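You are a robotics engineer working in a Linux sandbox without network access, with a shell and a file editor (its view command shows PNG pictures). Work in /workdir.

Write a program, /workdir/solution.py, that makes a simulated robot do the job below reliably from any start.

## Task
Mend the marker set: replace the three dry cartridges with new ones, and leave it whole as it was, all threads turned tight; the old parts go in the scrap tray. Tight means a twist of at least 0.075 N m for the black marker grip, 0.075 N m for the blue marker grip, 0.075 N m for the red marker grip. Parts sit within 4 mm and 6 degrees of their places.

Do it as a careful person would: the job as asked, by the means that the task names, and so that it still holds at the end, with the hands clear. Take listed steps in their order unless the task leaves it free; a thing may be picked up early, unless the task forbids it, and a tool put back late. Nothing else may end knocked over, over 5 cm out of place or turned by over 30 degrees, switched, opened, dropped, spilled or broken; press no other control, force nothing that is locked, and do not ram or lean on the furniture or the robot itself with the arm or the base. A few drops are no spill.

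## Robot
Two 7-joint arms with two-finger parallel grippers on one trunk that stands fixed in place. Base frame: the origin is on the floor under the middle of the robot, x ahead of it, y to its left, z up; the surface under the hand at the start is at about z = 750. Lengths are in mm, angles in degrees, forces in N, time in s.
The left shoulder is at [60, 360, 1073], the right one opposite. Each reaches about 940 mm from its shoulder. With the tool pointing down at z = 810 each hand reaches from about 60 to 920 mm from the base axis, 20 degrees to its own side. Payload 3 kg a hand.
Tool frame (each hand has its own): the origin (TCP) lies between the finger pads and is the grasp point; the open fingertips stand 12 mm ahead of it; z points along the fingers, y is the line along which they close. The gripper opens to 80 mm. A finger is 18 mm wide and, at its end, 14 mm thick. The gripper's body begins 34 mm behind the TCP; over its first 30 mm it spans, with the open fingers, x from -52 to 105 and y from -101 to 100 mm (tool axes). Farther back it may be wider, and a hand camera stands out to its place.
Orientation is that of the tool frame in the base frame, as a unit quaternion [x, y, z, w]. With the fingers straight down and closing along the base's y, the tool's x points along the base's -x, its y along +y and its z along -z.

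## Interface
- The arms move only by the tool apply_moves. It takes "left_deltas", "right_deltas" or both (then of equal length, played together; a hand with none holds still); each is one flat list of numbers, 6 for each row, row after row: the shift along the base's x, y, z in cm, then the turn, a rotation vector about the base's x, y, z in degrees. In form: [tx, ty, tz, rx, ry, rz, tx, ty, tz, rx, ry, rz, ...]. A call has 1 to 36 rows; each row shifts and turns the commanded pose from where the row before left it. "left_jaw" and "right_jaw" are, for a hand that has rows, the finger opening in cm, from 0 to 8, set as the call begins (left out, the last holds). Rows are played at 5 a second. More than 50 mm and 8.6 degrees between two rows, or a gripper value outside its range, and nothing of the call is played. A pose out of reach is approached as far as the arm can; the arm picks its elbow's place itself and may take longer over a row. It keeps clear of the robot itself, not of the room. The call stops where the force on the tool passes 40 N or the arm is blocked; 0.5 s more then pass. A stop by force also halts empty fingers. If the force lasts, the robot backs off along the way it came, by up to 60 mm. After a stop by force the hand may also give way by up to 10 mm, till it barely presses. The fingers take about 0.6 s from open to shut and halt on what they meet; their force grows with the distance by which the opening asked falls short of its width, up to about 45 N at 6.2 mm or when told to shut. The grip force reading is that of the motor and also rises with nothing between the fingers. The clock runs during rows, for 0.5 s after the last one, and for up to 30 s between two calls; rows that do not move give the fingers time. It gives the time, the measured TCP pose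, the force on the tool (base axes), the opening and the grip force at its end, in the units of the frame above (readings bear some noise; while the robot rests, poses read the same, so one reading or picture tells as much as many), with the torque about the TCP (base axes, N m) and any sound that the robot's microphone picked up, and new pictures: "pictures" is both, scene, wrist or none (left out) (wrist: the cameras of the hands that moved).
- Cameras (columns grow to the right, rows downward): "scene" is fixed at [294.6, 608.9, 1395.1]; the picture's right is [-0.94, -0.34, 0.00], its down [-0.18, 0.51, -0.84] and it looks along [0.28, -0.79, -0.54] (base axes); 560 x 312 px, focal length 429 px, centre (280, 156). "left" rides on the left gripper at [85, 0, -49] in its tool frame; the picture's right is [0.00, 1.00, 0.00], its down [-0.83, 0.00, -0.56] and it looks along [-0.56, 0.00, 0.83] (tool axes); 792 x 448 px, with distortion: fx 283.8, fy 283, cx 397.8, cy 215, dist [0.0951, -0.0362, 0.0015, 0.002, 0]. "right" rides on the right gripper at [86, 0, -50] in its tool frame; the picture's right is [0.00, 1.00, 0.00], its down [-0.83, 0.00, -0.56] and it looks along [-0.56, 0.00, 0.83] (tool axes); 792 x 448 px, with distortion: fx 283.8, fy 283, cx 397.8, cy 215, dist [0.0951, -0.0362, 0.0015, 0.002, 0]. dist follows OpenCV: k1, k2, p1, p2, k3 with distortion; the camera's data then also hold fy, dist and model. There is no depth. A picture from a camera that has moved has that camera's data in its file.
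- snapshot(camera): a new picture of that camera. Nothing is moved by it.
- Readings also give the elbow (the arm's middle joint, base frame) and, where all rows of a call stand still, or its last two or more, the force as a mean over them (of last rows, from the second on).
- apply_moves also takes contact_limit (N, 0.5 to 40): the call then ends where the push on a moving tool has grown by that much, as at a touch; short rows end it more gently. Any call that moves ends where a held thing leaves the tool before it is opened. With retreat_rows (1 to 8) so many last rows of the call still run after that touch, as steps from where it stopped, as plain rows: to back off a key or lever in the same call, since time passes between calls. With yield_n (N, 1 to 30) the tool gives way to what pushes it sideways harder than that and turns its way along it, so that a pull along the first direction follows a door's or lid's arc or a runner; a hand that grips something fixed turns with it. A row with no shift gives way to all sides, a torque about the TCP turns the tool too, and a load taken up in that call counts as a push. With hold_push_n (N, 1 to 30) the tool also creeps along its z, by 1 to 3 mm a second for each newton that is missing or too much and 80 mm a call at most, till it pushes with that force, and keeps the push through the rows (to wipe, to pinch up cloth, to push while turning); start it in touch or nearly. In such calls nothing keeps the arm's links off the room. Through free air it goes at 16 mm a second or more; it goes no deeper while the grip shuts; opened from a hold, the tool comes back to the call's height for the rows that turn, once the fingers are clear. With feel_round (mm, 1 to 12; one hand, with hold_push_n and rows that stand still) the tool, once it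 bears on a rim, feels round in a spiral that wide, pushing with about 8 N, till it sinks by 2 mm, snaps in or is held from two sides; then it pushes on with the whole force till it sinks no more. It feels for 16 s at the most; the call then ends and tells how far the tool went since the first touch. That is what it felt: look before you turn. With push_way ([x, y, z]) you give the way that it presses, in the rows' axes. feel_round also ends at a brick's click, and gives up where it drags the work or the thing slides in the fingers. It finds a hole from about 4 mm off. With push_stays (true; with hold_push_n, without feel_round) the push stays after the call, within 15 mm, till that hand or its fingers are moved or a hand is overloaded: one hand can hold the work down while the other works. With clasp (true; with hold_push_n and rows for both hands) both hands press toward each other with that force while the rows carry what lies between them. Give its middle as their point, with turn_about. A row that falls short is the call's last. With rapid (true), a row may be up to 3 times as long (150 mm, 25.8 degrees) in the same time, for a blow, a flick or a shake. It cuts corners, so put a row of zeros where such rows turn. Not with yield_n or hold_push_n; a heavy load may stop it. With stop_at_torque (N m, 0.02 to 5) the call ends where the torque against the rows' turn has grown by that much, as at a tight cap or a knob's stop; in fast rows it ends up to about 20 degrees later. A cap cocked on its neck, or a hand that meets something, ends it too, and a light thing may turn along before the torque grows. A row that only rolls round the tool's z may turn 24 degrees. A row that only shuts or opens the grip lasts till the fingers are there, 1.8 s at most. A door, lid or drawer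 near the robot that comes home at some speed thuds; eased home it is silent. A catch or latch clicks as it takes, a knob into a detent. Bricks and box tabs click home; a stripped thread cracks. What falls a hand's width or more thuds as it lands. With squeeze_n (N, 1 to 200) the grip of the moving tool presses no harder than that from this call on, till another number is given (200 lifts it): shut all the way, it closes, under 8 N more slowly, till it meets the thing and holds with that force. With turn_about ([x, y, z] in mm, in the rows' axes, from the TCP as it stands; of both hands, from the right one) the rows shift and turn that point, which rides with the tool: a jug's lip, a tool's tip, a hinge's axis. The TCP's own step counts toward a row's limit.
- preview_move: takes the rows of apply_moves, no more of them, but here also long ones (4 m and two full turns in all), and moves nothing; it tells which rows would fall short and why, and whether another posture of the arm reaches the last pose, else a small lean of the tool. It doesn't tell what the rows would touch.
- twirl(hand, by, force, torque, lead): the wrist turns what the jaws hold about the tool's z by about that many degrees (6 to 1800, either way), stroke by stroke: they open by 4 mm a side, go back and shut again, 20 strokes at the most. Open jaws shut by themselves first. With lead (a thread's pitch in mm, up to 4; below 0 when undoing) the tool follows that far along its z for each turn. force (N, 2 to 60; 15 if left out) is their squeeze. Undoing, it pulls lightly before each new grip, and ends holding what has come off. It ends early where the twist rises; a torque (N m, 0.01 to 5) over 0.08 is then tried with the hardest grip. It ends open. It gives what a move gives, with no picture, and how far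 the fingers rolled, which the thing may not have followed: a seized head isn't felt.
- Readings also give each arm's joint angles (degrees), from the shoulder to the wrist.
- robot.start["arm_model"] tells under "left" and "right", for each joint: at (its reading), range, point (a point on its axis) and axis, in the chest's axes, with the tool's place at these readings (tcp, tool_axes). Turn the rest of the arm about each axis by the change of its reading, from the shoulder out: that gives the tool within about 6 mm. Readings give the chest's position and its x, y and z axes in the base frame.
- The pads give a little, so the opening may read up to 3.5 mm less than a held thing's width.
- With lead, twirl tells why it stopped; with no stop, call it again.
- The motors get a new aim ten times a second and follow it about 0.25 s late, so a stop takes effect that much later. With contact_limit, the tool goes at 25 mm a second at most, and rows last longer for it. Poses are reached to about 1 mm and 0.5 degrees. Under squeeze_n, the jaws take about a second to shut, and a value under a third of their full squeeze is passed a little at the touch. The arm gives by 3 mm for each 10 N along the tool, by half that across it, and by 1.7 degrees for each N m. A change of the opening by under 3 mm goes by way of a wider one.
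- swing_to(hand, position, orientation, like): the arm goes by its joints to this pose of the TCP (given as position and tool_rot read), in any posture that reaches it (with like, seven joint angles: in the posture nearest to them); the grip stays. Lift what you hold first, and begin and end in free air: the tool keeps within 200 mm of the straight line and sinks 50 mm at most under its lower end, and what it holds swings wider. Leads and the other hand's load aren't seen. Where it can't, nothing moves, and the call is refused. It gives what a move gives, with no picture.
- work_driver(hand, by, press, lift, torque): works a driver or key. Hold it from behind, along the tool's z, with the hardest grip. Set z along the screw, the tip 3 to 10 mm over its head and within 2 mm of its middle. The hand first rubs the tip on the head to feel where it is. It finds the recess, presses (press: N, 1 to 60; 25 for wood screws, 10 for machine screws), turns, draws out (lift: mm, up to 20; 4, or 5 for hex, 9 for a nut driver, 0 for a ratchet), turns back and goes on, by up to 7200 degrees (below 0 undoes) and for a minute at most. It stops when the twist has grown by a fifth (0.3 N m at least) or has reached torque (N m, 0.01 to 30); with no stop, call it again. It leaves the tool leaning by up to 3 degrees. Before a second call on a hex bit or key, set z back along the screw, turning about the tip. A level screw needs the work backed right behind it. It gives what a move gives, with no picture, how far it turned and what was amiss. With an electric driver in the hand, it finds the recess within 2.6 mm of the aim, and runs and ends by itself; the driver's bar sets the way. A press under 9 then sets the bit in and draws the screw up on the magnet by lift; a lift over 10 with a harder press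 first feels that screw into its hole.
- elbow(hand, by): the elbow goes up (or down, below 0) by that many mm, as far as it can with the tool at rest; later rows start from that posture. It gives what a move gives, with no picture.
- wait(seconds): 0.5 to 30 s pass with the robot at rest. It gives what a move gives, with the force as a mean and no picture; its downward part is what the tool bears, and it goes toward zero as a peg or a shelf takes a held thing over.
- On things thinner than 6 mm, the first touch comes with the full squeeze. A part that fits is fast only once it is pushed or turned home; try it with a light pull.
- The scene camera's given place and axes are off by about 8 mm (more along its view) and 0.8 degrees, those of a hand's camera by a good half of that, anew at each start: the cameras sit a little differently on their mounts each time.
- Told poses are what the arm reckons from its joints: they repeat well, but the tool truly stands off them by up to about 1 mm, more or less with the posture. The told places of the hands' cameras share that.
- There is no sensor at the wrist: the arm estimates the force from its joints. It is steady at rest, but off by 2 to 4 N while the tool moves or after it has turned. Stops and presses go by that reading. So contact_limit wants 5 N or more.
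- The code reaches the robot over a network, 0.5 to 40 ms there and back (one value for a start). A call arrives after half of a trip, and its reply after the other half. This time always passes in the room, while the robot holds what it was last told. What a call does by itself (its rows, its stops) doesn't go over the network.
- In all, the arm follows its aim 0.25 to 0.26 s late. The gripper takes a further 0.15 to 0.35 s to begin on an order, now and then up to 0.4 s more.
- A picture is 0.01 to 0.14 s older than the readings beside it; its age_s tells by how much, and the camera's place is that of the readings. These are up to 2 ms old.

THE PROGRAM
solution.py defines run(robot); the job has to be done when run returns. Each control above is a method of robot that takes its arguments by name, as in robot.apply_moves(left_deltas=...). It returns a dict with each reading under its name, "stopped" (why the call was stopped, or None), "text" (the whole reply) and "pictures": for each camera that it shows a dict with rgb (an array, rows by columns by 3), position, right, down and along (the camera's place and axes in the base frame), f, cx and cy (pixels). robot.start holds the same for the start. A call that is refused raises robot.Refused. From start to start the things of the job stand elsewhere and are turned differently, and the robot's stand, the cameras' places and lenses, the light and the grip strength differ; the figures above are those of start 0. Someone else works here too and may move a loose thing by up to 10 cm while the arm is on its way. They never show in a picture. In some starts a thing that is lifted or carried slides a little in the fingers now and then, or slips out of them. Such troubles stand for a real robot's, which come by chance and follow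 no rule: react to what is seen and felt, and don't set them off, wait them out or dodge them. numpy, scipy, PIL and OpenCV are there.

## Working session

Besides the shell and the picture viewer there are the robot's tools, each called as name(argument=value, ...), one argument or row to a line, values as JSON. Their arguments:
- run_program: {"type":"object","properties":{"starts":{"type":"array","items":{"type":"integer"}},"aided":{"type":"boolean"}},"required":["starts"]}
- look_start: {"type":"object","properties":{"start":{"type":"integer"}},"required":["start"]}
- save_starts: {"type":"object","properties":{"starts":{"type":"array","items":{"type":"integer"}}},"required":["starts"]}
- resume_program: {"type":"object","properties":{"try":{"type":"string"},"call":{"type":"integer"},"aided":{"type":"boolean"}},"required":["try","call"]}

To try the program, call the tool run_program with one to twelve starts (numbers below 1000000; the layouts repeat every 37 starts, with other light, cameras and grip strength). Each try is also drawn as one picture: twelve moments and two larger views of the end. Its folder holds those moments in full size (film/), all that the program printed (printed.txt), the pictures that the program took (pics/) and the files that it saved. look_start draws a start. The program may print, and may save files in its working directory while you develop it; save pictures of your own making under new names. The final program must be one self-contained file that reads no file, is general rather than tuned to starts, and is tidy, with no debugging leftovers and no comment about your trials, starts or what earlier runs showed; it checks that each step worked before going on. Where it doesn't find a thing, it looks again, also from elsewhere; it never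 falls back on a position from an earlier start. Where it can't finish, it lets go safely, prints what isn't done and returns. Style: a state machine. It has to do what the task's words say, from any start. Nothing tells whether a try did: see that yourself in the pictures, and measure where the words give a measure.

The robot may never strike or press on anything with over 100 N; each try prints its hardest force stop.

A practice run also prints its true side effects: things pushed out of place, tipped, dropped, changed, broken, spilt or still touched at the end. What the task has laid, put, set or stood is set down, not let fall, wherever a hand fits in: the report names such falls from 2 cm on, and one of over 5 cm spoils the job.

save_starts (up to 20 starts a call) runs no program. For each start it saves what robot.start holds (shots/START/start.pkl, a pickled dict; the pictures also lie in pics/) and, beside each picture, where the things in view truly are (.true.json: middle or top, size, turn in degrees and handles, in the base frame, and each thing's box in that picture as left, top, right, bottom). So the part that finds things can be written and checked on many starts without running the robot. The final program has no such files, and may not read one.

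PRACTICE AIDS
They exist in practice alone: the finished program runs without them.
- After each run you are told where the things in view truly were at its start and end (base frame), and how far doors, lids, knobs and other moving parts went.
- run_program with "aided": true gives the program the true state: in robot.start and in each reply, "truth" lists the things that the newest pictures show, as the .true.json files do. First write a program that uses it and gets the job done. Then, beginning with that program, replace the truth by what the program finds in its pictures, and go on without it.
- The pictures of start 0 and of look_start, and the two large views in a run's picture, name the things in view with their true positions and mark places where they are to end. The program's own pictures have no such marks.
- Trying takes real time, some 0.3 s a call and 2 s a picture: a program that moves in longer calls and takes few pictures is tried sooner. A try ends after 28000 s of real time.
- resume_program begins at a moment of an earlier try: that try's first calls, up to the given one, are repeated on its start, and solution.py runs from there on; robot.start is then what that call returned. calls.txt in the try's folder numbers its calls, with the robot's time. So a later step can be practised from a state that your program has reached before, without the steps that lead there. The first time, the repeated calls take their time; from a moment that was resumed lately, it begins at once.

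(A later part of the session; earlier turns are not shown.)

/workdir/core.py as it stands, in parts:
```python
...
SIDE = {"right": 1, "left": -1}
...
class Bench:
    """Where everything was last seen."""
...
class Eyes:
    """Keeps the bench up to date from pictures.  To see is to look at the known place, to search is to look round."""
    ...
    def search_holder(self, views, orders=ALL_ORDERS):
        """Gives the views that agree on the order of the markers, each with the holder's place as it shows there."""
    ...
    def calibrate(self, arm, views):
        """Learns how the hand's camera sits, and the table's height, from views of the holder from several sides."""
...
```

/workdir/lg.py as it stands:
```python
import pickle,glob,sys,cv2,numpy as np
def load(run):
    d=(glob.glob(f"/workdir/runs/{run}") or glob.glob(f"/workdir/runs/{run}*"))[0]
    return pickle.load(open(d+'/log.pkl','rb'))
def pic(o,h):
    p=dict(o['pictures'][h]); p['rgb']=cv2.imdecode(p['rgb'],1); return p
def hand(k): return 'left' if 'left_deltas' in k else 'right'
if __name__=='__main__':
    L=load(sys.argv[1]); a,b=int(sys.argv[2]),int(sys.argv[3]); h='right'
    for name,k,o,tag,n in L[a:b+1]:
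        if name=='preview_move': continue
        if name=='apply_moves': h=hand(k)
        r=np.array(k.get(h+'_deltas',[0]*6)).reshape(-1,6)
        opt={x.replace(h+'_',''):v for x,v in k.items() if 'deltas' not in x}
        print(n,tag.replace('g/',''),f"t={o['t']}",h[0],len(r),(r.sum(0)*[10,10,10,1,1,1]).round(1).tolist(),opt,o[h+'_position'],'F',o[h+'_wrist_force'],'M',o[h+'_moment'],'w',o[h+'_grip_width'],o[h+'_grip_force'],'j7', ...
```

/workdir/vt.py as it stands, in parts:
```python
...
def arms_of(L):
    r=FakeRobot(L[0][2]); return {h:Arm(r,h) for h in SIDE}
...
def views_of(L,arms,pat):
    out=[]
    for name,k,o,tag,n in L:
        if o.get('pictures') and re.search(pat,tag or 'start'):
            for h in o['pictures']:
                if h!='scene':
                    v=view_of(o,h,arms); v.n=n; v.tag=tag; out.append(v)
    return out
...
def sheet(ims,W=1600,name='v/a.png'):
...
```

run_program(
  starts=[92,94,95,96,97,98,99,100,111,112],
  aided=true,
)

```text
start 92: the program ran to its end; ended at 816 s after 500 calls; force stops 0; side effects: none; picture: runs/022_start92/film.png
truly, at the start (base frame, mm): black marker barrel middle [729.0, 53.0, 792.0], turned -90.0 degrees; ink cartridge middle [842.0, 56.0, 802.0], turned -81.0 degrees; blue marker barrel middle [729.0, -5.0, 792.0], turned -90.0 degrees; ink cartridge middle [829.0, 141.0, 802.0], turned -81.0 degrees; red marker barrel middle [729.0, -63.0, 792.0], turned -90.0 degrees; ink cartridge middle [836.0, 99.0, 802.0], turned -81.0 degrees; black marker grip middle [729.0, 53.0, 854.0], turned -90.0 degrees; black marker cap middle [729.0, 53.0, 876.0], turned -90.0 degrees; blue marker grip middle [729.0, -5.0, 854.0], turned -90.0 degrees; blue marker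 cap middle [729.0, -5.0, 876.0], turned -90.0 degrees; red marker grip middle [729.0, -63.0, 854.0], turned -90.0 degrees; red marker cap middle [729.0, -63.0, 876.0], turned -90.0 degrees; scrap tray top [770.0, -187.0, 754.0], turned 111.0 degrees; scrap tray middle [770.0, -187.0, 761.0], turned 111.0 degrees; refill holder middle [725.0, -5.0, 767.0], turned -90.0 degrees; cartridge holder middle [850.0, 101.0, 765.0], turned -81.0 degrees
truly, at the end (base frame, mm): black marker barrel middle [729.0, 53.0, 792.0], turned -92.0 degrees; blue marker barrel middle [729.0, -5.0, 792.0], turned -90.0 degrees; ink cartridge middle [729.0, -5.0, 806.0], turned -84.0 degrees; red marker barrel middle [729.0, -63.0, 792.0], turned -89.0 degrees; ink cartridge middle [728.0, -63.0, 806.0], turned -92.0 degrees; black marker grip middle [729.0, 53.0, 854.0], turned -67.0 degrees; black marker cap middle [729.0, 53.0, 876.0], turned -67.0 degrees; blue marker grip middle [729.0, -5.0, 854.0], turned 137.0 degrees; blue marker cap middle [729.0, -5.0, 876.0], turned 137.0 degrees; red marker grip middle [729.0, -63.0, 854.0], turned 167.0 degrees; red marker cap middle [729.0, -63.0, 876.0], turned 167.0 degrees; dry cartridge middle [761.0, -190.0, 760.0], turned -159.0 degrees; dry cartridge middle [777.0, -182.0, 760.0], turned -158.0 degrees; dry cartridge middle [791.0, -174.0, 760.0], turned -159.0 degrees; scrap tray top [770.0, -186.0, 754.0], turned 111.0 degrees; scrap tray middle [770.0, -186.0, 761.0], turned 111.0 degrees
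SURV.#0 UNSC.blag#40 PARK.blag#64 UNSC.blug#78 PARK.blug#104 UNSC.redg#118 <SHIFT holder [-20.  -5.] -1> unscrew: the red grip is not where it should be
RECO.redg#126 UNSC.redg#136 PARK.redg#159 FETC.blad#173 SCRA.blad#181 <SHIFT tray [31. 21.] -2> scrap: the tray is not where it was
RECO.blad#184 SCRA.blad#194 FETC.blud#205 <SHIFT holder [ 2. 19.] -7> fetch: the dry blue cartridge is not where it should be
RECO.blud#209 FETC.blud#221 SCRA.blud#229 FETC.redd#240 SCRA.redd#248 FETC.blan#259 INSE.blan#269 FETC.blun#278 <SHIFT block [  4. -19.] -17> fetch: the new blue cartridge is not where it should be
RECO.blun#282 FETC.blun#293 INSE.blun#301 FETC.redn#310 INSE.redn#318 <SHIFT holder [13. 83.] 13> insert: the holder is not where it was
RECO.redn#321 INSE.redn#331 FETC.blag#340 FIT.blag#348 TIGH.blag#357 FETC.blug#385 <SHIFT grip [-15.  99.] 0> fetch: the blue grip is not where it should be
RECO.blug#391 FETC.blug#401 FIT.blug#408 TIGH.blug#417 FETC.redg#445 FIT.redg#452 TIGH.redg#461 INSP.#489 red marker: mended
blue marker: mended
black marker: mended
calls 500 robot time 816.0 real 1354 cpu 76

start 94: the program ran to its end; ended at 220 s after 132 calls; force stops 0; side effects: none; picture: runs/022_start94/film.png
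truly, at the start (base frame, mm): black marker barrel middle [629.0, 53.0, 792.0], turned -90.0 degrees; ink cartridge middle [769.0, 35.0, 802.0], turned -69.0 degrees; blue marker barrel middle [629.0, -5.0, 792.0], turned -90.0 degrees; ink cartridge middle [738.0, 115.0, 802.0], turned -69.0 degrees; red marker barrel middle [629.0, -63.0, 792.0], turned -90.0 degrees; ink cartridge middle [753.0, 75.0, 802.0], turned -69.0 degrees; black marker grip middle [629.0, 53.0, 854.0], turned -90.0 degrees; black marker cap middle [629.0, 53.0, 876.0], turned -90.0 degrees; blue marker grip middle [629.0, -5.0, 854.0], turned -90.0 degrees; blue marker cap middle [629.0, -5.0, 876.0], turned -90.0 degrees; red marker grip middle [629.0, -63.0, 854.0], turned -90.0 degrees; red marker cap middle [629.0, -63.0, 876.0], turned -90.0 degrees; scrap tray top [730.0, -122.0, 754.0], turned -97.0 degrees; scrap tray middle [730.0, -122.0, 761.0], turned -97.0 degrees; refill holder middle [625.0, -5.0, 767.0], turned -90.0 degrees; cartridge holder middle [766.0, 80.0, 765.0], turned -69.0 degrees
truly, at the end (base frame, mm): black marker barrel middle [629.0, 53.0, 792.0], turned -90.0 degrees; ink cartridge middle [769.0, 35.0, 802.0], turned -69.0 degrees; blue marker barrel middle [629.0, -5.0, 792.0], turned -90.0 degrees; ink cartridge middle [738.0, 115.0, 802.0], turned -69.0 degrees; red marker barrel middle [629.0, -63.0, 792.0], turned -90.0 degrees; ink cartridge middle [753.0, 75.0, 802.0], turned -69.0 degrees; black marker grip middle [629.0, 53.0, 854.0], turned -90.0 degrees; black marker cap middle [629.0, 53.0, 876.0], turned -90.0 degrees; blue marker grip middle [629.0, -5.0, 854.0], turned -90.0 degrees; blue marker cap middle [629.0, -5.0, 876.0],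 turned -90.0 degrees; red marker grip middle [629.0, -63.0, 854.0], turned -90.0 degrees; red marker cap middle [629.0, -63.0, 876.0], turned -90.0 degrees; scrap tray top [730.0, -122.0, 754.0], turned -97.0 degrees; pen tin lid middle [825.0, 470.0, 626.0], turned to -0.0 degrees (shut 0.0, open 172.0)
truly, parts that move: pen tin lid turns from 0 (shut) to 172 (open) degrees: -0 at the start, -0 to -0 on the way, -0 at the end
SURV.#0 survey: the views of the holder do not agree
RECO.#15 SURV.#16 survey: the views of the holder do not agree
RECO.#39 SURV.#40 survey: the views of the holder do not agree
RECO.#61 SURV.#62 survey: the views of the holder do not agree
RECO.#83 SURV.#84 survey: the views of the holder do not agree
RECO.#106 SURV.#107 survey: the views of the holder do not agree
RECO.#128 GIVE.#129 red marker: its dry cartridge is not in the tray, it has no new cartridge
blue marker: its dry cartridge is not in the tray, it has no new cartridge
black marker: its dry cartridge is not in the tray, it has no new cartridge
calls 132 robot time 219.8 real 318 cpu 36

start 95: the program ran to its end; ended at 917 s after 571 calls; force stops 0; side effects: none; picture: runs/022_start95/film.png
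truly, at the start (base frame, mm): black marker barrel middle [679.0, -47.0, 792.0], turned -90.0 degrees; ink cartridge middle [754.0, -86.0, 802.0], turned -97.0 degrees; blue marker barrel middle [679.0, -105.0, 792.0], turned -90.0 degrees; ink cartridge middle [765.0, 0.0, 802.0], turned -97.0 degrees; red marker barrel middle [679.0, -163.0, 792.0], turned -90.0 degrees; ink cartridge middle [759.0, -43.0, 802.0], turned -97.0 degrees; black marker grip middle [679.0, -47.0, 854.0], turned -90.0 degrees; black marker cap middle [679.0, -47.0, 876.0], turned -90.0 degrees; blue marker grip middle [679.0, -105.0, 854.0], turned -90.0 degrees; blue marker cap middle [679.0, -105.0, 876.0], turned -90.0 degrees; red marker grip middle [679.0, -163.0, 854.0], turned -90.0 degrees; red marker cap middle [679.0, -163.0, 876.0], turned -90.0 degrees; scrap tray top [704.0, -295.0, 754.0], turned -104.0 degrees; scrap tray middle [704.0, -295.0, 761.0], turned -104.0 degrees
truly, at the end (base frame, mm): black marker barrel middle [679.0, -47.0, 792.0], turned -92.0 degrees; ink cartridge middle [679.0, -47.0, 806.0], turned -162.0 degrees; blue marker barrel middle [679.0, -105.0, 792.0], turned -89.0 degrees; ink cartridge middle [678.0, -105.0, 806.0], turned -112.0 degrees; red marker barrel middle [678.0, -163.0, 792.0], turned -91.0 degrees; ink cartridge middle [678.0, -163.0, 806.0], turned -37.0 degrees; black marker grip middle [679.0, -47.0, 854.0], turned -105.0 degrees; black marker cap middle [679.0, -47.0, 876.0], turned -105.0 degrees; blue marker grip middle [679.0, -105.0, 854.0], turned 144.0 degrees; blue marker cap middle [679.0, -105.0, 876.0], turned 144.0 degrees; red marker grip middle [678.0, -163.0, 854.0], turned 171.0 degrees; red marker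 cap middle [678.0, -163.0, 876.0], turned 171.0 degrees; dry cartridge middle [713.0, -295.0, 760.0], turned 163.0 degrees; dry cartridge middle [675.0, -286.0, 760.0], turned 166.0 degrees; dry cartridge middle [690.0, -289.0, 760.0], turned 166.0 degrees; scrap tray top [704.0, -294.0, 754.0], turned -104.0 degrees
SURV.#0 UNSC.blag#40 <SHIFT holder [-13.  -5.] 2> unscrew: the black grip is not where it should be
RECO.blag#51 UNSC.blag#61 PARK.blag#87 UNSC.blug#101 PARK.blug#126 <SHIFT holder [-93. -37.] -1> park: the holder is not where it was
RECO.blug#132 PARK.blug#142 UNSC.redg#156 PARK.redg#180 FETC.blad#194 SCRA.blad#203 FETC.blud#216 SCRA.blud#224 FETC.redd#237 <SHIFT holder [16. 22.] -7> fetch: the dry red cartridge is not where it should be
RECO.redd#241 FETC.redd#252 SCRA.redd#260 <SHIFT tray [ 9. -4.] 6> FETC.blan#271 INSE.blan#279 FETC.blun#288 <SHIFT block [-22.  97.] 12> fetch: the new blue cartridge is not where it should be
RECO.blun#295 FETC.blun#307 INSE.blun#317 FETC.redn#326   #334 t=526.2 red.new:fetch/move stopped in row 3 (right hand): the held thing left the tool; the commanded pose is now the  p=[759.3, -43.6, 885.2] w=0.0
fetch: the new red cartridge has slipped out of the fingers
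RECO.redn#334 [found new red cartridge block mid [759. -44. 801.] axis [0.0, 0.0, 1.0]] FETC.redn#345   #353 t=550.4 red.new:fetch/move stopped in row 3 (right hand): the held thing left the tool; the commanded pose is now the  p=[759.4, -42.8, 884.9] w=0.0
fetch: the new red cartridge has slipped out of the fingers
RECO.redn#353 [found new red cartridge block mid [759. -44. 801.] axis [0.0, 0.0, 1.0]] FETC.redn#364 INSE.redn#372 <SHIFT holder [-6. 27.] -0> insert: the holder is not where it was
RECO.redn#375 INSE.redn#385 FETC.blag#394 FIT.blag#402 TIGH.blag#411 FETC.blug#440 <SHIFT grip [-10.  -2.] 0> fetch: the blue grip is not where it should be
RECO.blug#443 FETC.blug#453 FIT.blug#462 TIGH.blug#471 FETC.redg#499 FIT.redg#508 <SHIFT holder [-59.  -3.] -15> fit: the holder is not where it was
RECO.redg#511 FIT.redg#521 TIGH.redg#530 INSP.#558 red marker: mended
blue marker: mended
black marker: mended
calls 571 robot time 916.5 real 1591 cpu 79

start 96: the program ran to its end; ended at 862 s after 524 calls; force stops 0; side effects: none; picture: runs/022_start96/film.png
truly, at the start (base frame, mm): black marker barrel middle [579.0, 3.0, 792.0], turned -90.0 degrees; ink cartridge middle [701.0, 5.0, 802.0], turned -77.0 degrees; blue marker barrel middle [579.0, -55.0, 792.0], turned -90.0 degrees; ink cartridge middle [681.0, 89.0, 802.0], turned -77.0 degrees; red marker barrel middle [579.0, -113.0, 792.0], turned -90.0 degrees; ink cartridge middle [691.0, 47.0, 802.0], turned -77.0 degrees; black marker grip middle [579.0, 3.0, 854.0], turned -90.0 degrees; black marker cap middle [579.0, 3.0, 876.0], turned -90.0 degrees; blue marker grip middle [579.0, -55.0, 854.0], turned -90.0 degrees; blue marker cap middle [579.0, -55.0, 876.0], turned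 -90.0 degrees; red marker grip middle [579.0, -113.0, 854.0], turned -90.0 degrees; red marker cap middle [579.0, -113.0, 876.0], turned -90.0 degrees; scrap tray top [671.0, -214.0, 754.0], turned -91.0 degrees; refill holder middle [575.0, -55.0, 767.0], turned -90.0 degrees; scrap tray middle [671.0, -214.0, 761.0], turned -91.0 degrees; cartridge holder middle [705.0, 51.0, 765.0], turned -77.0 degrees
truly, at the end (base frame, mm): black marker barrel middle [579.0, 3.0, 792.0], turned -91.0 degrees; blue marker barrel middle [579.0, -55.0, 792.0], turned -90.0 degrees; red marker barrel middle [579.0, -113.0, 792.0], turned -91.0 degrees; ink cartridge middle [579.0, -114.0, 806.0], turned -91.0 degrees; black marker grip middle [579.0, 3.0, 854.0], turned -127.0 degrees; black marker cap middle [579.0, 3.0, 876.0], turned -127.0 degrees; blue marker grip middle [579.0, -55.0, 854.0], turned 48.0 degrees; blue marker cap middle [579.0, -55.0, 876.0], turned 48.0 degrees; red marker grip middle [579.0, -113.0, 854.0], turned -140.0 degrees; red marker cap middle [579.0, -113.0, 876.0], turned -140.0 degrees; dry cartridge middle [663.0, -212.0, 760.0], turned 178.0 degrees; dry cartridge middle [698.0, -211.0, 760.0], turned 179.0 degrees; dry cartridge middle [647.0, -208.0, 760.0], turned -177.0 degrees; scrap tray top [671.0, -214.0, 754.0], turned -91.0 degrees; scrap tray middle [671.0, -214.0, 761.0], turned -91.0 degrees; pen tin lid middle [775.0, 420.0, 626.0], turned to -0.0 degrees (shut 0.0, open 172.0)
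truly, parts that move: pen tin lid turns from 0 (shut) to 172 (open) degrees: -0 at the start, -0 to -0 on the way, -0 at the end
SURV.#0 UNSC.blag#41 PARK.blag#65 <SHIFT holder [18.  1.] 10> park: the holder is not where it was
RECO.blag#71 PARK.blag#81 UNSC.blug#95 PARK.blug#121 UNSC.redg#135 PARK.redg#166 FETC.blad#180 SCRA.blad#189 <SHIFT tray [-79. -61.] 14> scrap: the tray is not where it was
RECO.blad#192 SCRA.blad#202 FETC.blud#213 SCRA.blud#221 FETC.redd#232 SCRA.redd#240 FETC.blan#251 <SHIFT block [ 97. -25.] 6> fetch: the new black cartridge is not where it should be
RECO.blan#255 FETC.blan#266 INSE.blan#274 FETC.blun#283 INSE.blun#295 FETC.redn#304 INSE.redn#312 FETC.blag#321 <SHIFT grip [-2. 13.] 0> fetch: the black grip cannot be gripped
RECO.blag#344 FETC.blag#354 FIT.blag#361 TIGH.blag#370 FETC.blug#402 FIT.blug#409 TIGH.blug#418 FETC.redg#449 FIT.redg#459 <SHIFT holder [-16.   7.] -8> fit: the holder is not where it was
RECO.redg#462 FIT.redg#472 TIGH.redg#481 INSP.#512 red marker: mended
blue marker: mended
black marker: mended
calls 524 robot time 861.8 real 1486 cpu 73

start 97: the program ran to its end; ended at 874 s after 514 calls; force stops 0; side effects: none; picture: runs/022_start97/film.png
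truly, at the start (base frame, mm): black marker barrel middle [579.0, 3.0, 792.0], turned -90.0 degrees; ink cartridge middle [696.0, -30.0, 802.0], turned -70.0 degrees; blue marker barrel middle [579.0, -55.0, 792.0], turned -90.0 degrees; ink cartridge middle [666.0, 51.0, 802.0], turned -70.0 degrees; red marker barrel middle [579.0, -113.0, 792.0], turned -90.0 degrees; ink cartridge middle [681.0, 10.0, 802.0], turned -70.0 degrees; black marker grip middle [579.0, 3.0, 854.0], turned -90.0 degrees; black marker cap middle [579.0, 3.0, 876.0], turned -90.0 degrees; blue marker grip middle [579.0, -55.0, 854.0], turned -90.0 degrees; blue marker cap middle [579.0, -55.0, 876.0], turned -90.0 degrees; red marker grip middle [579.0, -113.0, 854.0], turned -90.0 degrees; red marker cap middle [579.0, -113.0, 876.0], turned -90.0 degrees; scrap tray top [636.0, -238.0, 754.0], turned -96.0 degrees; scrap tray middle [636.0, -238.0, 761.0], turned -96.0 degrees; cartridge holder middle [694.0, 15.0, 765.0], turned -70.0 degrees
truly, at the end (base frame, mm): black marker barrel middle [580.0, 3.0, 792.0], turned -90.0 degrees; blue marker barrel middle [579.0, -55.0, 792.0], turned -91.0 degrees; red marker barrel middle [578.0, -113.0, 792.0], turned -91.0 degrees; ink cartridge middle [577.0, -113.0, 806.0], turned -75.0 degrees; black marker grip middle [580.0, 3.0, 854.0], turned -108.0 degrees; black marker cap middle [580.0, 3.0, 876.0], turned -108.0 degrees; blue marker grip middle [579.0, -55.0, 854.0], turned 150.0 degrees; blue marker cap middle [579.0, -55.0, 876.0], turned 150.0 degrees; red marker grip middle [578.0, -113.0, 854.0], turned 91.0 degrees; red marker cap middle [578.0, -113.0, 876.0], turned 91.0 degrees; dry cartridge middle [646.0, -236.0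, 760.0], turned 175.0 degrees; dry cartridge middle [628.0, -236.0, 760.0], turned 175.0 degrees; dry cartridge middle [613.0, -231.0, 760.0], turned 174.0 degrees; scrap tray top [636.0, -237.0, 754.0], turned -96.0 degrees; scrap tray middle [636.0, -237.0, 761.0], turned -96.0 degrees; pen tin lid middle [775.0, 420.0, 626.0], turned to -0.0 degrees (shut 0.0, open 172.0)
truly, parts that move: pen tin lid turns from 0 (shut) to 172 (open) degrees: -0 at the start, -0 to -0 on the way, -0 at the end
SURV.#0 UNSC.blag#42 PARK.blag#66 <SHIFT holder [-32. -95.] -14> park: the holder is not where it was
RECO.blag#72 PARK.blag#82 UNSC.blug#96 PARK.blug#122 UNSC.redg#136 PARK.redg#160 FETC.blad#174 SCRA.blad#183 FETC.blud#196 SCRA.blud#204 <SHIFT tray [71. 70.] -1> scrap: the tray is not where it was
RECO.blud#207 SCRA.blud#217 FETC.redd#230 SCRA.redd#238 FETC.blan#251 INSE.blan#259 FETC.blun#268 <SHIFT block [20. -3.] -2> fetch: the new blue cartridge is not where it should be
RECO.blun#275 FETC.blun#286 INSE.blun#297 FETC.redn#306 INSE.redn#317 FETC.blag#326 FIT.blag#337 TIGH.blag#346 FETC.blug#378 <SHIFT grip [-29.  50.] 0> fetch: the blue grip is not where it should be
RECO.blug#384 FETC.blug#394 FIT.blug#403 TIGH.blug#412 FETC.redg#440 FIT.redg#449 <SHIFT holder [-43.  14.] -11> fit: the holder is not where it was
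RECO.redg#452 FIT.redg#462 TIGH.redg#471 INSP.#502 red marker: mended
blue marker: mended
black marker: mended
calls 514 robot time 873.9 real 1557 cpu 79

start 98: the program ran to its end; ended at 884 s after 533 calls; force stops 0; side effects: none; picture: runs/022_start98/film.png
truly, at the start (base frame, mm): black marker barrel middle [679.0, 53.0, 792.0], turned -90.0 degrees; ink cartridge middle [797.0, 48.0, 802.0], turned -93.0 degrees; blue marker barrel middle [679.0, -5.0, 792.0], turned -90.0 degrees; ink cartridge middle [801.0, 134.0, 802.0], turned -93.0 degrees; red marker barrel middle [679.0, -63.0, 792.0], turned -90.0 degrees; ink cartridge middle [799.0, 91.0, 802.0], turned -93.0 degrees; black marker grip middle [679.0, 53.0, 854.0], turned -90.0 degrees; black marker cap middle [679.0, 53.0, 876.0], turned -90.0 degrees; blue marker grip middle [679.0, -5.0, 854.0], turned -90.0 degrees; blue marker cap middle [679.0, -5.0, 876.0], turned -90.0 degrees; red marker grip middle [679.0, -63.0, 854.0], turned -90.0 degrees; red marker cap middle [679.0, -63.0, 876.0], turned -90.0 degrees; scrap tray top [798.0, -79.0, 754.0], turned -179.0 degrees; refill holder middle [675.0, -5.0, 767.0], turned -90.0 degrees; scrap tray middle [798.0, -79.0, 761.0], turned -179.0 degrees
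truly, at the end (base frame, mm): black marker barrel middle [679.0, 53.0, 792.0], turned -90.0 degrees; blue marker barrel middle [678.0, -5.0, 792.0], turned -90.0 degrees; red marker barrel middle [677.0, -63.0, 792.0], turned -90.0 degrees; ink cartridge middle [677.0, -63.0, 806.0], turned -141.0 degrees; black marker grip middle [679.0, 53.0, 854.0], turned 89.0 degrees; black marker cap middle [679.0, 53.0, 876.0], turned 89.0 degrees; blue marker grip middle [678.0, -5.0, 854.0], turned 59.0 degrees; blue marker cap middle [678.0, -5.0, 876.0], turned 59.0 degrees; red marker grip middle [677.0, -63.0, 854.0], turned 86.0 degrees; red marker cap middle [677.0, -63.0, 876.0], turned 86.0 degrees; dry cartridge middle [798.0, -66.0, 760.0], turned 107.0 degrees; dry cartridge middle [801.0, -105.0, 760.0], turned 91.0 degrees; dry cartridge middle [800.0, -79.0, 760.0], turned 107.0 degrees; scrap tray top [800.0, -79.0, 754.0], turned -179.0 degrees
SURV.#0 UNSC.blag#41 <SHIFT holder [ 13. -10.] -10> unscrew: the black grip is not where it should be
RECO.blag#50 UNSC.blag#60 PARK.blag#86 UNSC.blug#100 PARK.blug#123 <SHIFT holder [-89.  45.] 19> park: the holder is not where it was
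RECO.blug#129 PARK.blug#139 UNSC.redg#153 PARK.redg#176 FETC.blad#190 SCRA.blad#199 FETC.blud#210 <SHIFT holder [  1. -19.] 10> fetch: the dry blue cartridge is not where it should be
RECO.blud#214 FETC.blud#225 SCRA.blud#233 <SHIFT tray [-3. 15.] -8> scrap: the tray is not where it was
RECO.blud#236 SCRA.blud#246 FETC.redd#257 SCRA.redd#265 FETC.blan#276 INSE.blan#287 FETC.blun#296 INSE.blun#304 [held new blue cartridge #307 [ 3.4 -0.1 -2.2] turn -2.2] FETC.redn#318 <SHIFT block [18. 20.] -2> fetch: the new red cartridge is not where it should be
RECO.redn#322 FETC.redn#333 INSE.redn#341 <SHIFT holder [-7. 26.] -3> insert: the holder is not where it was
RECO.redn#344 INSE.redn#354 FETC.blag#363 <SHIFT grip [-85.  52.] 0> fetch: the black grip is not where it should be
RECO.blag#369 FETC.blag#379 FIT.blag#386 TIGH.blag#395 FETC.blug#427 FIT.blug#434 TIGH.blug#443 FETC.redg#473 FIT.redg#482 TIGH.redg#491 INSP.#521 red marker: mended
blue marker: mended
black marker: mended
calls 533 robot time 884.2 real 1538 cpu 77

start 99: the program ran to its end; ended at 847 s after 522 calls; force stops 0; side effects: none; picture: runs/022_start99/film.png
truly, at the start (base frame, mm): black marker barrel middle [729.0, 53.0, 792.0], turned -90.0 degrees; ink cartridge middle [792.0, 57.0, 802.0], turned -99.0 degrees; blue marker barrel middle [729.0, -5.0, 792.0], turned -90.0 degrees; ink cartridge middle [806.0, 141.0, 802.0], turned -99.0 degrees; red marker barrel middle [729.0, -63.0, 792.0], turned -90.0 degrees; ink cartridge middle [799.0, 99.0, 802.0], turned -99.0 degrees; black marker grip middle [729.0, 53.0, 854.0], turned -90.0 degrees; black marker cap middle [729.0, 53.0, 876.0], turned -90.0 degrees; blue marker grip middle [729.0, -5.0, 854.0], turned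 -90.0 degrees; blue marker cap middle [729.0, -5.0, 876.0], turned -90.0 degrees; red marker grip middle [729.0, -63.0, 854.0], turned -90.0 degrees; red marker cap middle [729.0, -63.0, 876.0], turned -90.0 degrees; scrap tray top [850.0, -163.0, 754.0], turned -74.0 degrees; scrap tray middle [850.0, -163.0, 761.0], turned -74.0 degrees; refill holder middle [725.0, -5.0, 767.0], turned -90.0 degrees
truly, at the end (base frame, mm): black marker barrel middle [729.0, 53.0, 792.0], turned -90.0 degrees; blue marker barrel middle [729.0, -5.0, 792.0], turned -89.0 degrees; ink cartridge middle [728.0, -6.0, 806.0], turned -80.0 degrees; red marker barrel middle [729.0, -63.0, 792.0], turned -88.0 degrees; black marker grip middle [729.0, 53.0, 854.0], turned -80.0 degrees; black marker cap middle [729.0, 53.0, 876.0], turned -80.0 degrees; blue marker grip middle [729.0, -5.0, 854.0], turned 128.0 degrees; blue marker cap middle [729.0, -5.0, 876.0], turned 128.0 degrees; red marker grip middle [729.0, -63.0, 854.0], turned 174.0 degrees; red marker cap middle [729.0, -63.0, 876.0], turned 174.0 degrees; dry cartridge middle [866.0, -166.0, 760.0], turned 47.0 degrees; dry cartridge middle [845.0, -169.0, 760.0], turned 46.0 degrees; dry cartridge middle [850.0, -175.0, 771.0], turned 46.0 degrees; scrap tray top [855.0, -168.0, 754.0], turned -74.0 degrees
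SURV.#0 UNSC.blag#40 PARK.blag#64 UNSC.blug#78 <SHIFT holder [-96. -29.] -13> unscrew: the blue grip is not where it should be
RECO.blug#89 UNSC.blug#99 PARK.blug#122 UNSC.redg#136 PARK.redg#159 FETC.blad#173 SCRA.blad#181 FETC.blud#194 <SHIFT holder [ -8. -15.] 0> fetch: the dry blue cartridge is not where it should be
RECO.blud#198 FETC.blud#209 SCRA.blud#217 <SHIFT tray [11. 77.] 15> scrap: the tray is not where it was
RECO.blud#220 SCRA.blud#230   #241 blue.dry:scrap/put_down/find/look MOVED scrap tray [850.0, -163.0, 754.0] -74.0 -> [855.0, -168.0, 754.0] -74.0
FETC.redd#241 SCRA.redd#249 FETC.blan#260 INSE.blan#271 <SHIFT holder [ 9. -1.] 15> insert: the holder is not where it was
RECO.blan#274 PPPPPINSE.blan#298 FETC.blun#307 INSE.blun#315 FETC.redn#324 <SHIFT block [ 72. -34.] -13> fetch: the new red cartridge is not where it should be
RECO.redn#328 FETC.redn#340 INSE.redn#348 FETC.blag#357 FIT.blag#365 TIGH.blag#374 FETC.blug#402 FIT.blug#414 TIGH.blug#423 FETC.redg#452 <SHIFT grip [  9. -83.] 0> fetch: the red grip is not where it should be
RECO.redg#455 FETC.redg#465 FIT.redg#474 TIGH.redg#483 INSP.#511 red marker: mended
blue marker: mended
black marker: mended
calls 522 robot time 846.6 real 1430 cpu 73

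start 100: the program ran to its end; ended at 871 s after 542 calls; force stops 0; side effects: none; picture: runs/022_start100/film.png
truly, at the start (base frame, mm): black marker barrel middle [729.0, 53.0, 792.0], turned -90.0 degrees; ink cartridge middle [814.0, 57.0, 802.0], turned -78.0 degrees; blue marker barrel middle [729.0, -5.0, 792.0], turned -90.0 degrees; ink cartridge middle [795.0, 141.0, 802.0], turned -78.0 degrees; red marker barrel middle [729.0, -63.0, 792.0], turned -90.0 degrees; ink cartridge middle [805.0, 99.0, 802.0], turned -78.0 degrees; black marker grip middle [729.0, 53.0, 854.0], turned -90.0 degrees; black marker cap middle [729.0, 53.0, 876.0], turned -90.0 degrees; blue marker grip middle [729.0, -5.0, 854.0], turned -90.0 degrees; blue marker cap middle [729.0, -5.0, 876.0], turned -90.0 degrees; red marker grip middle [729.0, -63.0, 854.0], turned -90.0 degrees; red marker cap middle [729.0, -63.0, 876.0], turned -90.0 degrees; scrap tray top [813.0, -174.0, 754.0], turned -90.0 degrees
truly, at the end (base frame, mm): black marker barrel middle [729.0, 53.0, 792.0], turned -89.0 degrees; blue marker barrel middle [728.0, -5.0, 792.0], turned -90.0 degrees; ink cartridge middle [728.0, -5.0, 806.0], turned -79.0 degrees; red marker barrel middle [728.0, -63.0, 792.0], turned -90.0 degrees; ink cartridge middle [728.0, -63.0, 806.0], turned -88.0 degrees; black marker grip middle [729.0, 53.0, 854.0], turned -66.0 degrees; black marker cap middle [729.0, 53.0, 876.0], turned -66.0 degrees; blue marker grip middle [728.0, -5.0, 854.0], turned 123.0 degrees; blue marker cap middle [728.0, -5.0, 876.0], turned 123.0 degrees; red marker grip middle [728.0, -63.0, 854.0], turned 115.0 degrees; red marker cap middle [728.0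, -63.0, 876.0], turned 115.0 degrees; dry cartridge middle [802.0, -172.0, 760.0], turned 179.0 degrees; dry cartridge middle [821.0, -172.0, 760.0], turned -180.0 degrees; dry cartridge middle [785.0, -170.0, 760.0], turned 179.0 degrees; scrap tray top [812.0, -173.0, 754.0], turned -90.0 degrees
SURV.#0 UNSC.blag#40 <SHIFT holder [ -3. -12.] 7> unscrew: the black grip is not where it should be
RECO.blag#49 UNSC.blag#59 PARK.blag#82 UNSC.blug#96 PARK.blug#122 UNSC.redg#136 PARK.redg#159 FETC.blad#173 SCRA.blad#181 <SHIFT tray [81. 58.] -20> scrap: no hand can reach a pose to scrap the dry black cartridge
RECO.blad#181 SCRA.blad#192 FETC.blud#203 SCRA.blud#211 FETC.redd#222 <SHIFT holder [-12.   3.] -15> fetch: the dry red cartridge is not where it should be
RECO.redd#226 FETC.redd#238 SCRA.redd#246 FETC.blan#257 INSE.blan#268 <SHIFT holder [-9. 68.] 7> [held new black cartridge #271 [ 6.9 -0.3  0.3] turn -4.1] insert: the holder is not where it was
RECO.blan#271 INSE.blan#281 insert: the new black cartridge does not go into its barrel
RECO.blan#300 INSE.blan#310 [held new black cartridge #313 [-4.2  0.5  0. ] turn 2.3] FETC.blun#319 INSE.blun#327 FETC.redn#336 <SHIFT block [  8. -14.] -17> fetch: the new red cartridge is not where it should be
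RECO.redn#340 FETC.redn#352 INSE.redn#360 FETC.blag#369 FIT.blag#377 TIGH.blag#386 FETC.blug#414 FIT.blug#424 TIGH.blug#433 FETC.redg#461 <SHIFT grip [  4. -24.] 0> fetch: the red grip is not where it should be
RECO.redg#464 FETC.redg#474 FIT.redg#481 <SHIFT holder [24. -2.] 8> fit: the holder is not where it was
RECO.redg#484 FIT.redg#494 TIGH.redg#503 INSP.#531 red marker: mended
blue marker: mended
black marker: mended
calls 542 robot time 871.2 real 1474 cpu 75

start 111: the program ran to its end; ended at 916 s after 550 calls; force stops 0; side effects: none; picture: runs/022_start111/film.png
truly, at the start (base frame, mm): black marker barrel middle [579.0, 53.0, 792.0], turned -90.0 degrees; ink cartridge middle [692.0, 41.0, 802.0], turned -88.0 degrees; blue marker barrel middle [579.0, -5.0, 792.0], turned -90.0 degrees; ink cartridge middle [689.0, 127.0, 802.0], turned -88.0 degrees; red marker barrel middle [579.0, -63.0, 792.0], turned -90.0 degrees; ink cartridge middle [691.0, 84.0, 802.0], turned -88.0 degrees; black marker grip middle [579.0, 53.0, 854.0], turned -90.0 degrees; black marker cap middle [579.0, 53.0, 876.0], turned -90.0 degrees; blue marker grip middle [579.0, -5.0, 854.0], turned -90.0 degrees; blue marker cap middle [579.0, -5.0, 876.0], turned -90.0 degrees; red marker grip middle [579.0, -63.0, 854.0], turned -90.0 degrees; red marker cap middle [579.0, -63.0, 876.0], turned -90.0 degrees; scrap tray top [606.0, -204.0, 754.0], turned -68.0 degrees; scrap tray middle [606.0, -204.0, 761.0], turned -68.0 degrees; refill holder middle [575.0, -5.0, 767.0], turned -90.0 degrees; cartridge holder middle [705.0, 85.0, 765.0], turned -88.0 degrees
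truly, at the end (base frame, mm): black marker barrel middle [579.0, 53.0, 792.0], turned -91.0 degrees; blue marker barrel middle [578.0, -5.0, 792.0], turned -89.0 degrees; red marker barrel middle [578.0, -63.0, 792.0], turned -91.0 degrees; ink cartridge middle [577.0, -63.0, 806.0], turned -110.0 degrees; black marker grip middle [579.0, 53.0, 854.0], turned -99.0 degrees; black marker cap middle [579.0, 53.0, 876.0], turned -99.0 degrees; blue marker grip middle [578.0, -5.0, 854.0], turned 156.0 degrees; blue marker cap middle [578.0, -5.0, 876.0], turned 156.0 degrees; red marker grip middle [578.0, -63.0, 854.0], turned 83.0 degrees; red marker cap middle [578.0, -63.0, 876.0], turned 83.0 degrees; dry cartridge middle [599.0, -207.0, 760.0], turned 23.0 degrees; dry cartridge middle [621.0, -196.0, 760.0], turned -157.0 degrees; dry cartridge middle [581.0, -218.0, 760.0], turned 23.0 degrees; scrap tray top [605.0, -203.0, 754.0], turned -68.0 degrees; scrap tray middle [605.0, -203.0, 761.0], turned -68.0 degrees
truly, parts that move: pen tin lid turns from 0 (shut) to 172 (open) degrees: -0 at the start, -0 to -0 on the way, -0 at the end
SURV.#0 UNSC.blag#41 <SHIFT holder [-9. 32.] 8> unscrew: the black grip is not where it should be
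RECO.blag#50 UNSC.blag#60 PARK.blag#83 UNSC.blug#99 PARK.blug#126 UNSC.redg#140 PARK.redg#163 FETC.blad#177 <SHIFT holder [-10.   7.] -14> fetch: the dry black cartridge is not where it should be
RECO.blad#182 FETC.blad#193 SCRA.blad#204 FETC.blud#215 SCRA.blud#225 <SHIFT tray [27. -3.] -4> scrap: the tray is not where it was
RECO.blud#228 SCRA.blud#238 FETC.redd#251 SCRA.redd#262 FETC.blan#273 INSE.blan#281 <SHIFT holder [15.  6.] 12> insert: the holder is not where it was
RECO.blan#284 INSE.blan#306 FETC.blun#315 INSE.blun#323 FETC.redn#332 <SHIFT block [ 15. -99.] 6> fetch: the new red cartridge is not where it should be
RECO.redn#338 FETC.redn#349 INSE.redn#359 FETC.blag#368 FIT.blag#377 TIGH.blag#386 FETC.blug#417 <SHIFT grip [15. 65.] 0> fetch: the blue grip is not where it should be
RECO.blug#422 FETC.blug#433 FIT.blug#440 TIGH.blug#449 FETC.redg#477 FIT.redg#486 <SHIFT holder [-56.  83.] -4> fit: the holder is not where it was
RECO.redg#489 FIT.redg#499 TIGH.redg#508 INSP.#538 red marker: mended
blue marker: mended
black marker: mended
calls 550 robot time 915.9 real 1489 cpu 80

start 112: the program ran to its end; ended at 829 s after 505 calls; force stops 0; side effects: none; picture: runs/022_start112/film.png
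truly, at the start (base frame, mm): black marker barrel middle [729.0, 103.0, 792.0], turned -90.0 degrees; ink cartridge middle [803.0, 62.0, 802.0], turned -104.0 degrees; blue marker barrel middle [729.0, 45.0, 792.0], turned -90.0 degrees; ink cartridge middle [823.0, 146.0, 802.0], turned -104.0 degrees; red marker barrel middle [729.0, -13.0, 792.0], turned -90.0 degrees; ink cartridge middle [813.0, 104.0, 802.0], turned -104.0 degrees; black marker grip middle [729.0, 103.0, 854.0], turned -90.0 degrees; black marker cap middle [729.0, 103.0, 876.0], turned -90.0 degrees; blue marker grip middle [729.0, 45.0, 854.0], turned -90.0 degrees; blue marker cap middle [729.0, 45.0, 876.0], turned -90.0 degrees; red marker grip middle [729.0, -13.0, 854.0], turned -90.0 degrees; red marker cap middle [729.0, -13.0, 876.0], turned -90.0 degrees; scrap tray top [864.0, -56.0, 754.0], turned -89.0 degrees; refill holder middle [725.0, 45.0, 767.0], turned -90.0 degrees
truly, at the end (base frame, mm): black marker barrel middle [729.0, 103.0, 792.0], turned -90.0 degrees; blue marker barrel middle [729.0, 45.0, 792.0], turned -90.0 degrees; red marker barrel middle [729.0, -13.0, 792.0], turned -89.0 degrees; ink cartridge middle [729.0, -13.0, 806.0], turned -112.0 degrees; black marker grip middle [729.0, 103.0, 854.0], turned -68.0 degrees; black marker cap middle [729.0, 103.0, 876.0], turned -68.0 degrees; blue marker grip middle [729.0, 45.0, 854.0], turned -140.0 degrees; blue marker cap middle [729.0, 45.0, 876.0], turned -140.0 degrees; red marker grip middle [729.0, -13.0, 854.0], turned 162.0 degrees; red marker cap middle [729.0, -13.0, 876.0], turned 162.0 degrees; dry cartridge middle [886.0, -59.0, 760.0], turned -24.0 degrees; dry cartridge middle [842.0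, -49.0, 760.0], turned 164.0 degrees; dry cartridge middle [858.0, -55.0, 760.0], turned 163.0 degrees; scrap tray top [865.0, -56.0, 754.0], turned -90.0 degrees
SURV.#0 UNSC.blag#40 <SHIFT holder [-8. 78.] 8> unscrew: the black grip is not where it should be
RECO.blag#49 UNSC.blag#59 PARK.blag#82 UNSC.blug#96 PARK.blug#119 <SHIFT holder [12. -8.] -5> park: the holder is not where it was
RECO.blug#125 PARK.blug#135 UNSC.redg#149 PARK.redg#176 FETC.blad#190 <SHIFT holder [ 19. -98.] -17> fetch: the dry black cartridge is not where it should be
RECO.blad#194 FETC.blad#205 SCRA.blad#213 FETC.blud#224 SCRA.blud#232 FETC.redd#243 SCRA.redd#251 <SHIFT tray [20. -6.] -4> scrap: the tray is not where it was
RECO.redd#254 SCRA.redd#264 FETC.blan#276 INSE.blan#287 FETC.blun#296 <SHIFT block [47. 85.] 9> fetch: the new blue cartridge is not where it should be
RECO.blun#300 FETC.blun#311 INSE.blun#319 FETC.redn#328 INSE.redn#336 FETC.blag#345 FIT.blag#353 TIGH.blag#362 FETC.blug#390 <SHIFT grip [-18.  -4.] 0> fetch: the blue grip is not where it should be
RECO.blug#393 FETC.blug#403 FIT.blug#410 TIGH.blug#419 FETC.redg#447 FIT.redg#457 TIGH.redg#466 INSP.#494 red marker: mended
blue marker: mended
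black marker: mended
calls 505 robot time 829.1 real 1440 cpu 74
```

```bash
cd /workdir; cat > t_cal2.py <<'E'
from vt import *
import builtins
def cal(run,verbose=True,sets=None):
    L=load(run); arms=arms_of(L); F=views_of(L,arms,'^start$'); V=views_of(L,arms,'survey'); b=Bench(); e=Eyes(b)
    e.search_holder(F); out=[]; last={}
    g=globals(); fit0=g['fit']
    def spy(views,*a,**k):
        m=fit0(views,*a,**k)
        if len(m.change)==10: last['m']=m
        return m
    g['fit']=spy
    groups=sets or [[v for v in V if v.arm.name==h][:4] for h in SIDE]
    for vs in groups:
        if isinstance(vs[0],int): vs=[v for v in V if v.n in vs]
        last.clear(); ok=e.calibrate(vs[0].arm,vs); m=last.get('m')
        out.append((ok,m,vs))
        if verbose: print(run[-8:],vs[0].arm.name[0],ok,len(vs),m and f'{m.support:.2f} {m.count:.0f} {m.place.p.round(1)} {vs[0].arm.camera_error}',flush=True)
    g['fit']=fit0
    return b,e,out
if __name__=='__main__':
    for run in sys.argv[1:]: cal(run)
E
python3 - <<'E'
from t_cal2 import *
L=load('022_start94'); print([(n,list(o['pictures'])) for _,k,o,t,n in L if o.get('pictures')][:20])
arms=arms_of(L); V=views_of(L,arms,'survey'); ns=[v.n for v in V]
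b,e,out=cal('022_start94',sets=[ns[:4],ns[7:11]])
ok,m,vs=out[0]; print(m.change)
ims=[]
for v in vs:
    ims.append(cv2.rotate(v.raw[:,:,::-1],cv2.ROTATE_180))
sheet(ims)
E
```

```text
[(0, ['scene', 'right', 'left']), (5, ['right']), (8, ['right']), (11, ['right']), (15, ['right']), (20, ['right']), (23, ['right']), (26, ['right']), (29, ['right']), (32, ['right']), (36, ['right']), (39, ['right']), (43, ['right']), (46, ['right']), (49, ['right']), (52, ['right']), (55, ['right']), (58, ['right']), (61, ['right']), (65, ['right'])]
_start94 r False 4 None
_start94 r False 4 NoneTraceback (most recent call last):
  File "<stdin>", line 5, in <module>
AttributeError: 'NoneType' object has no attribute 'change'
```

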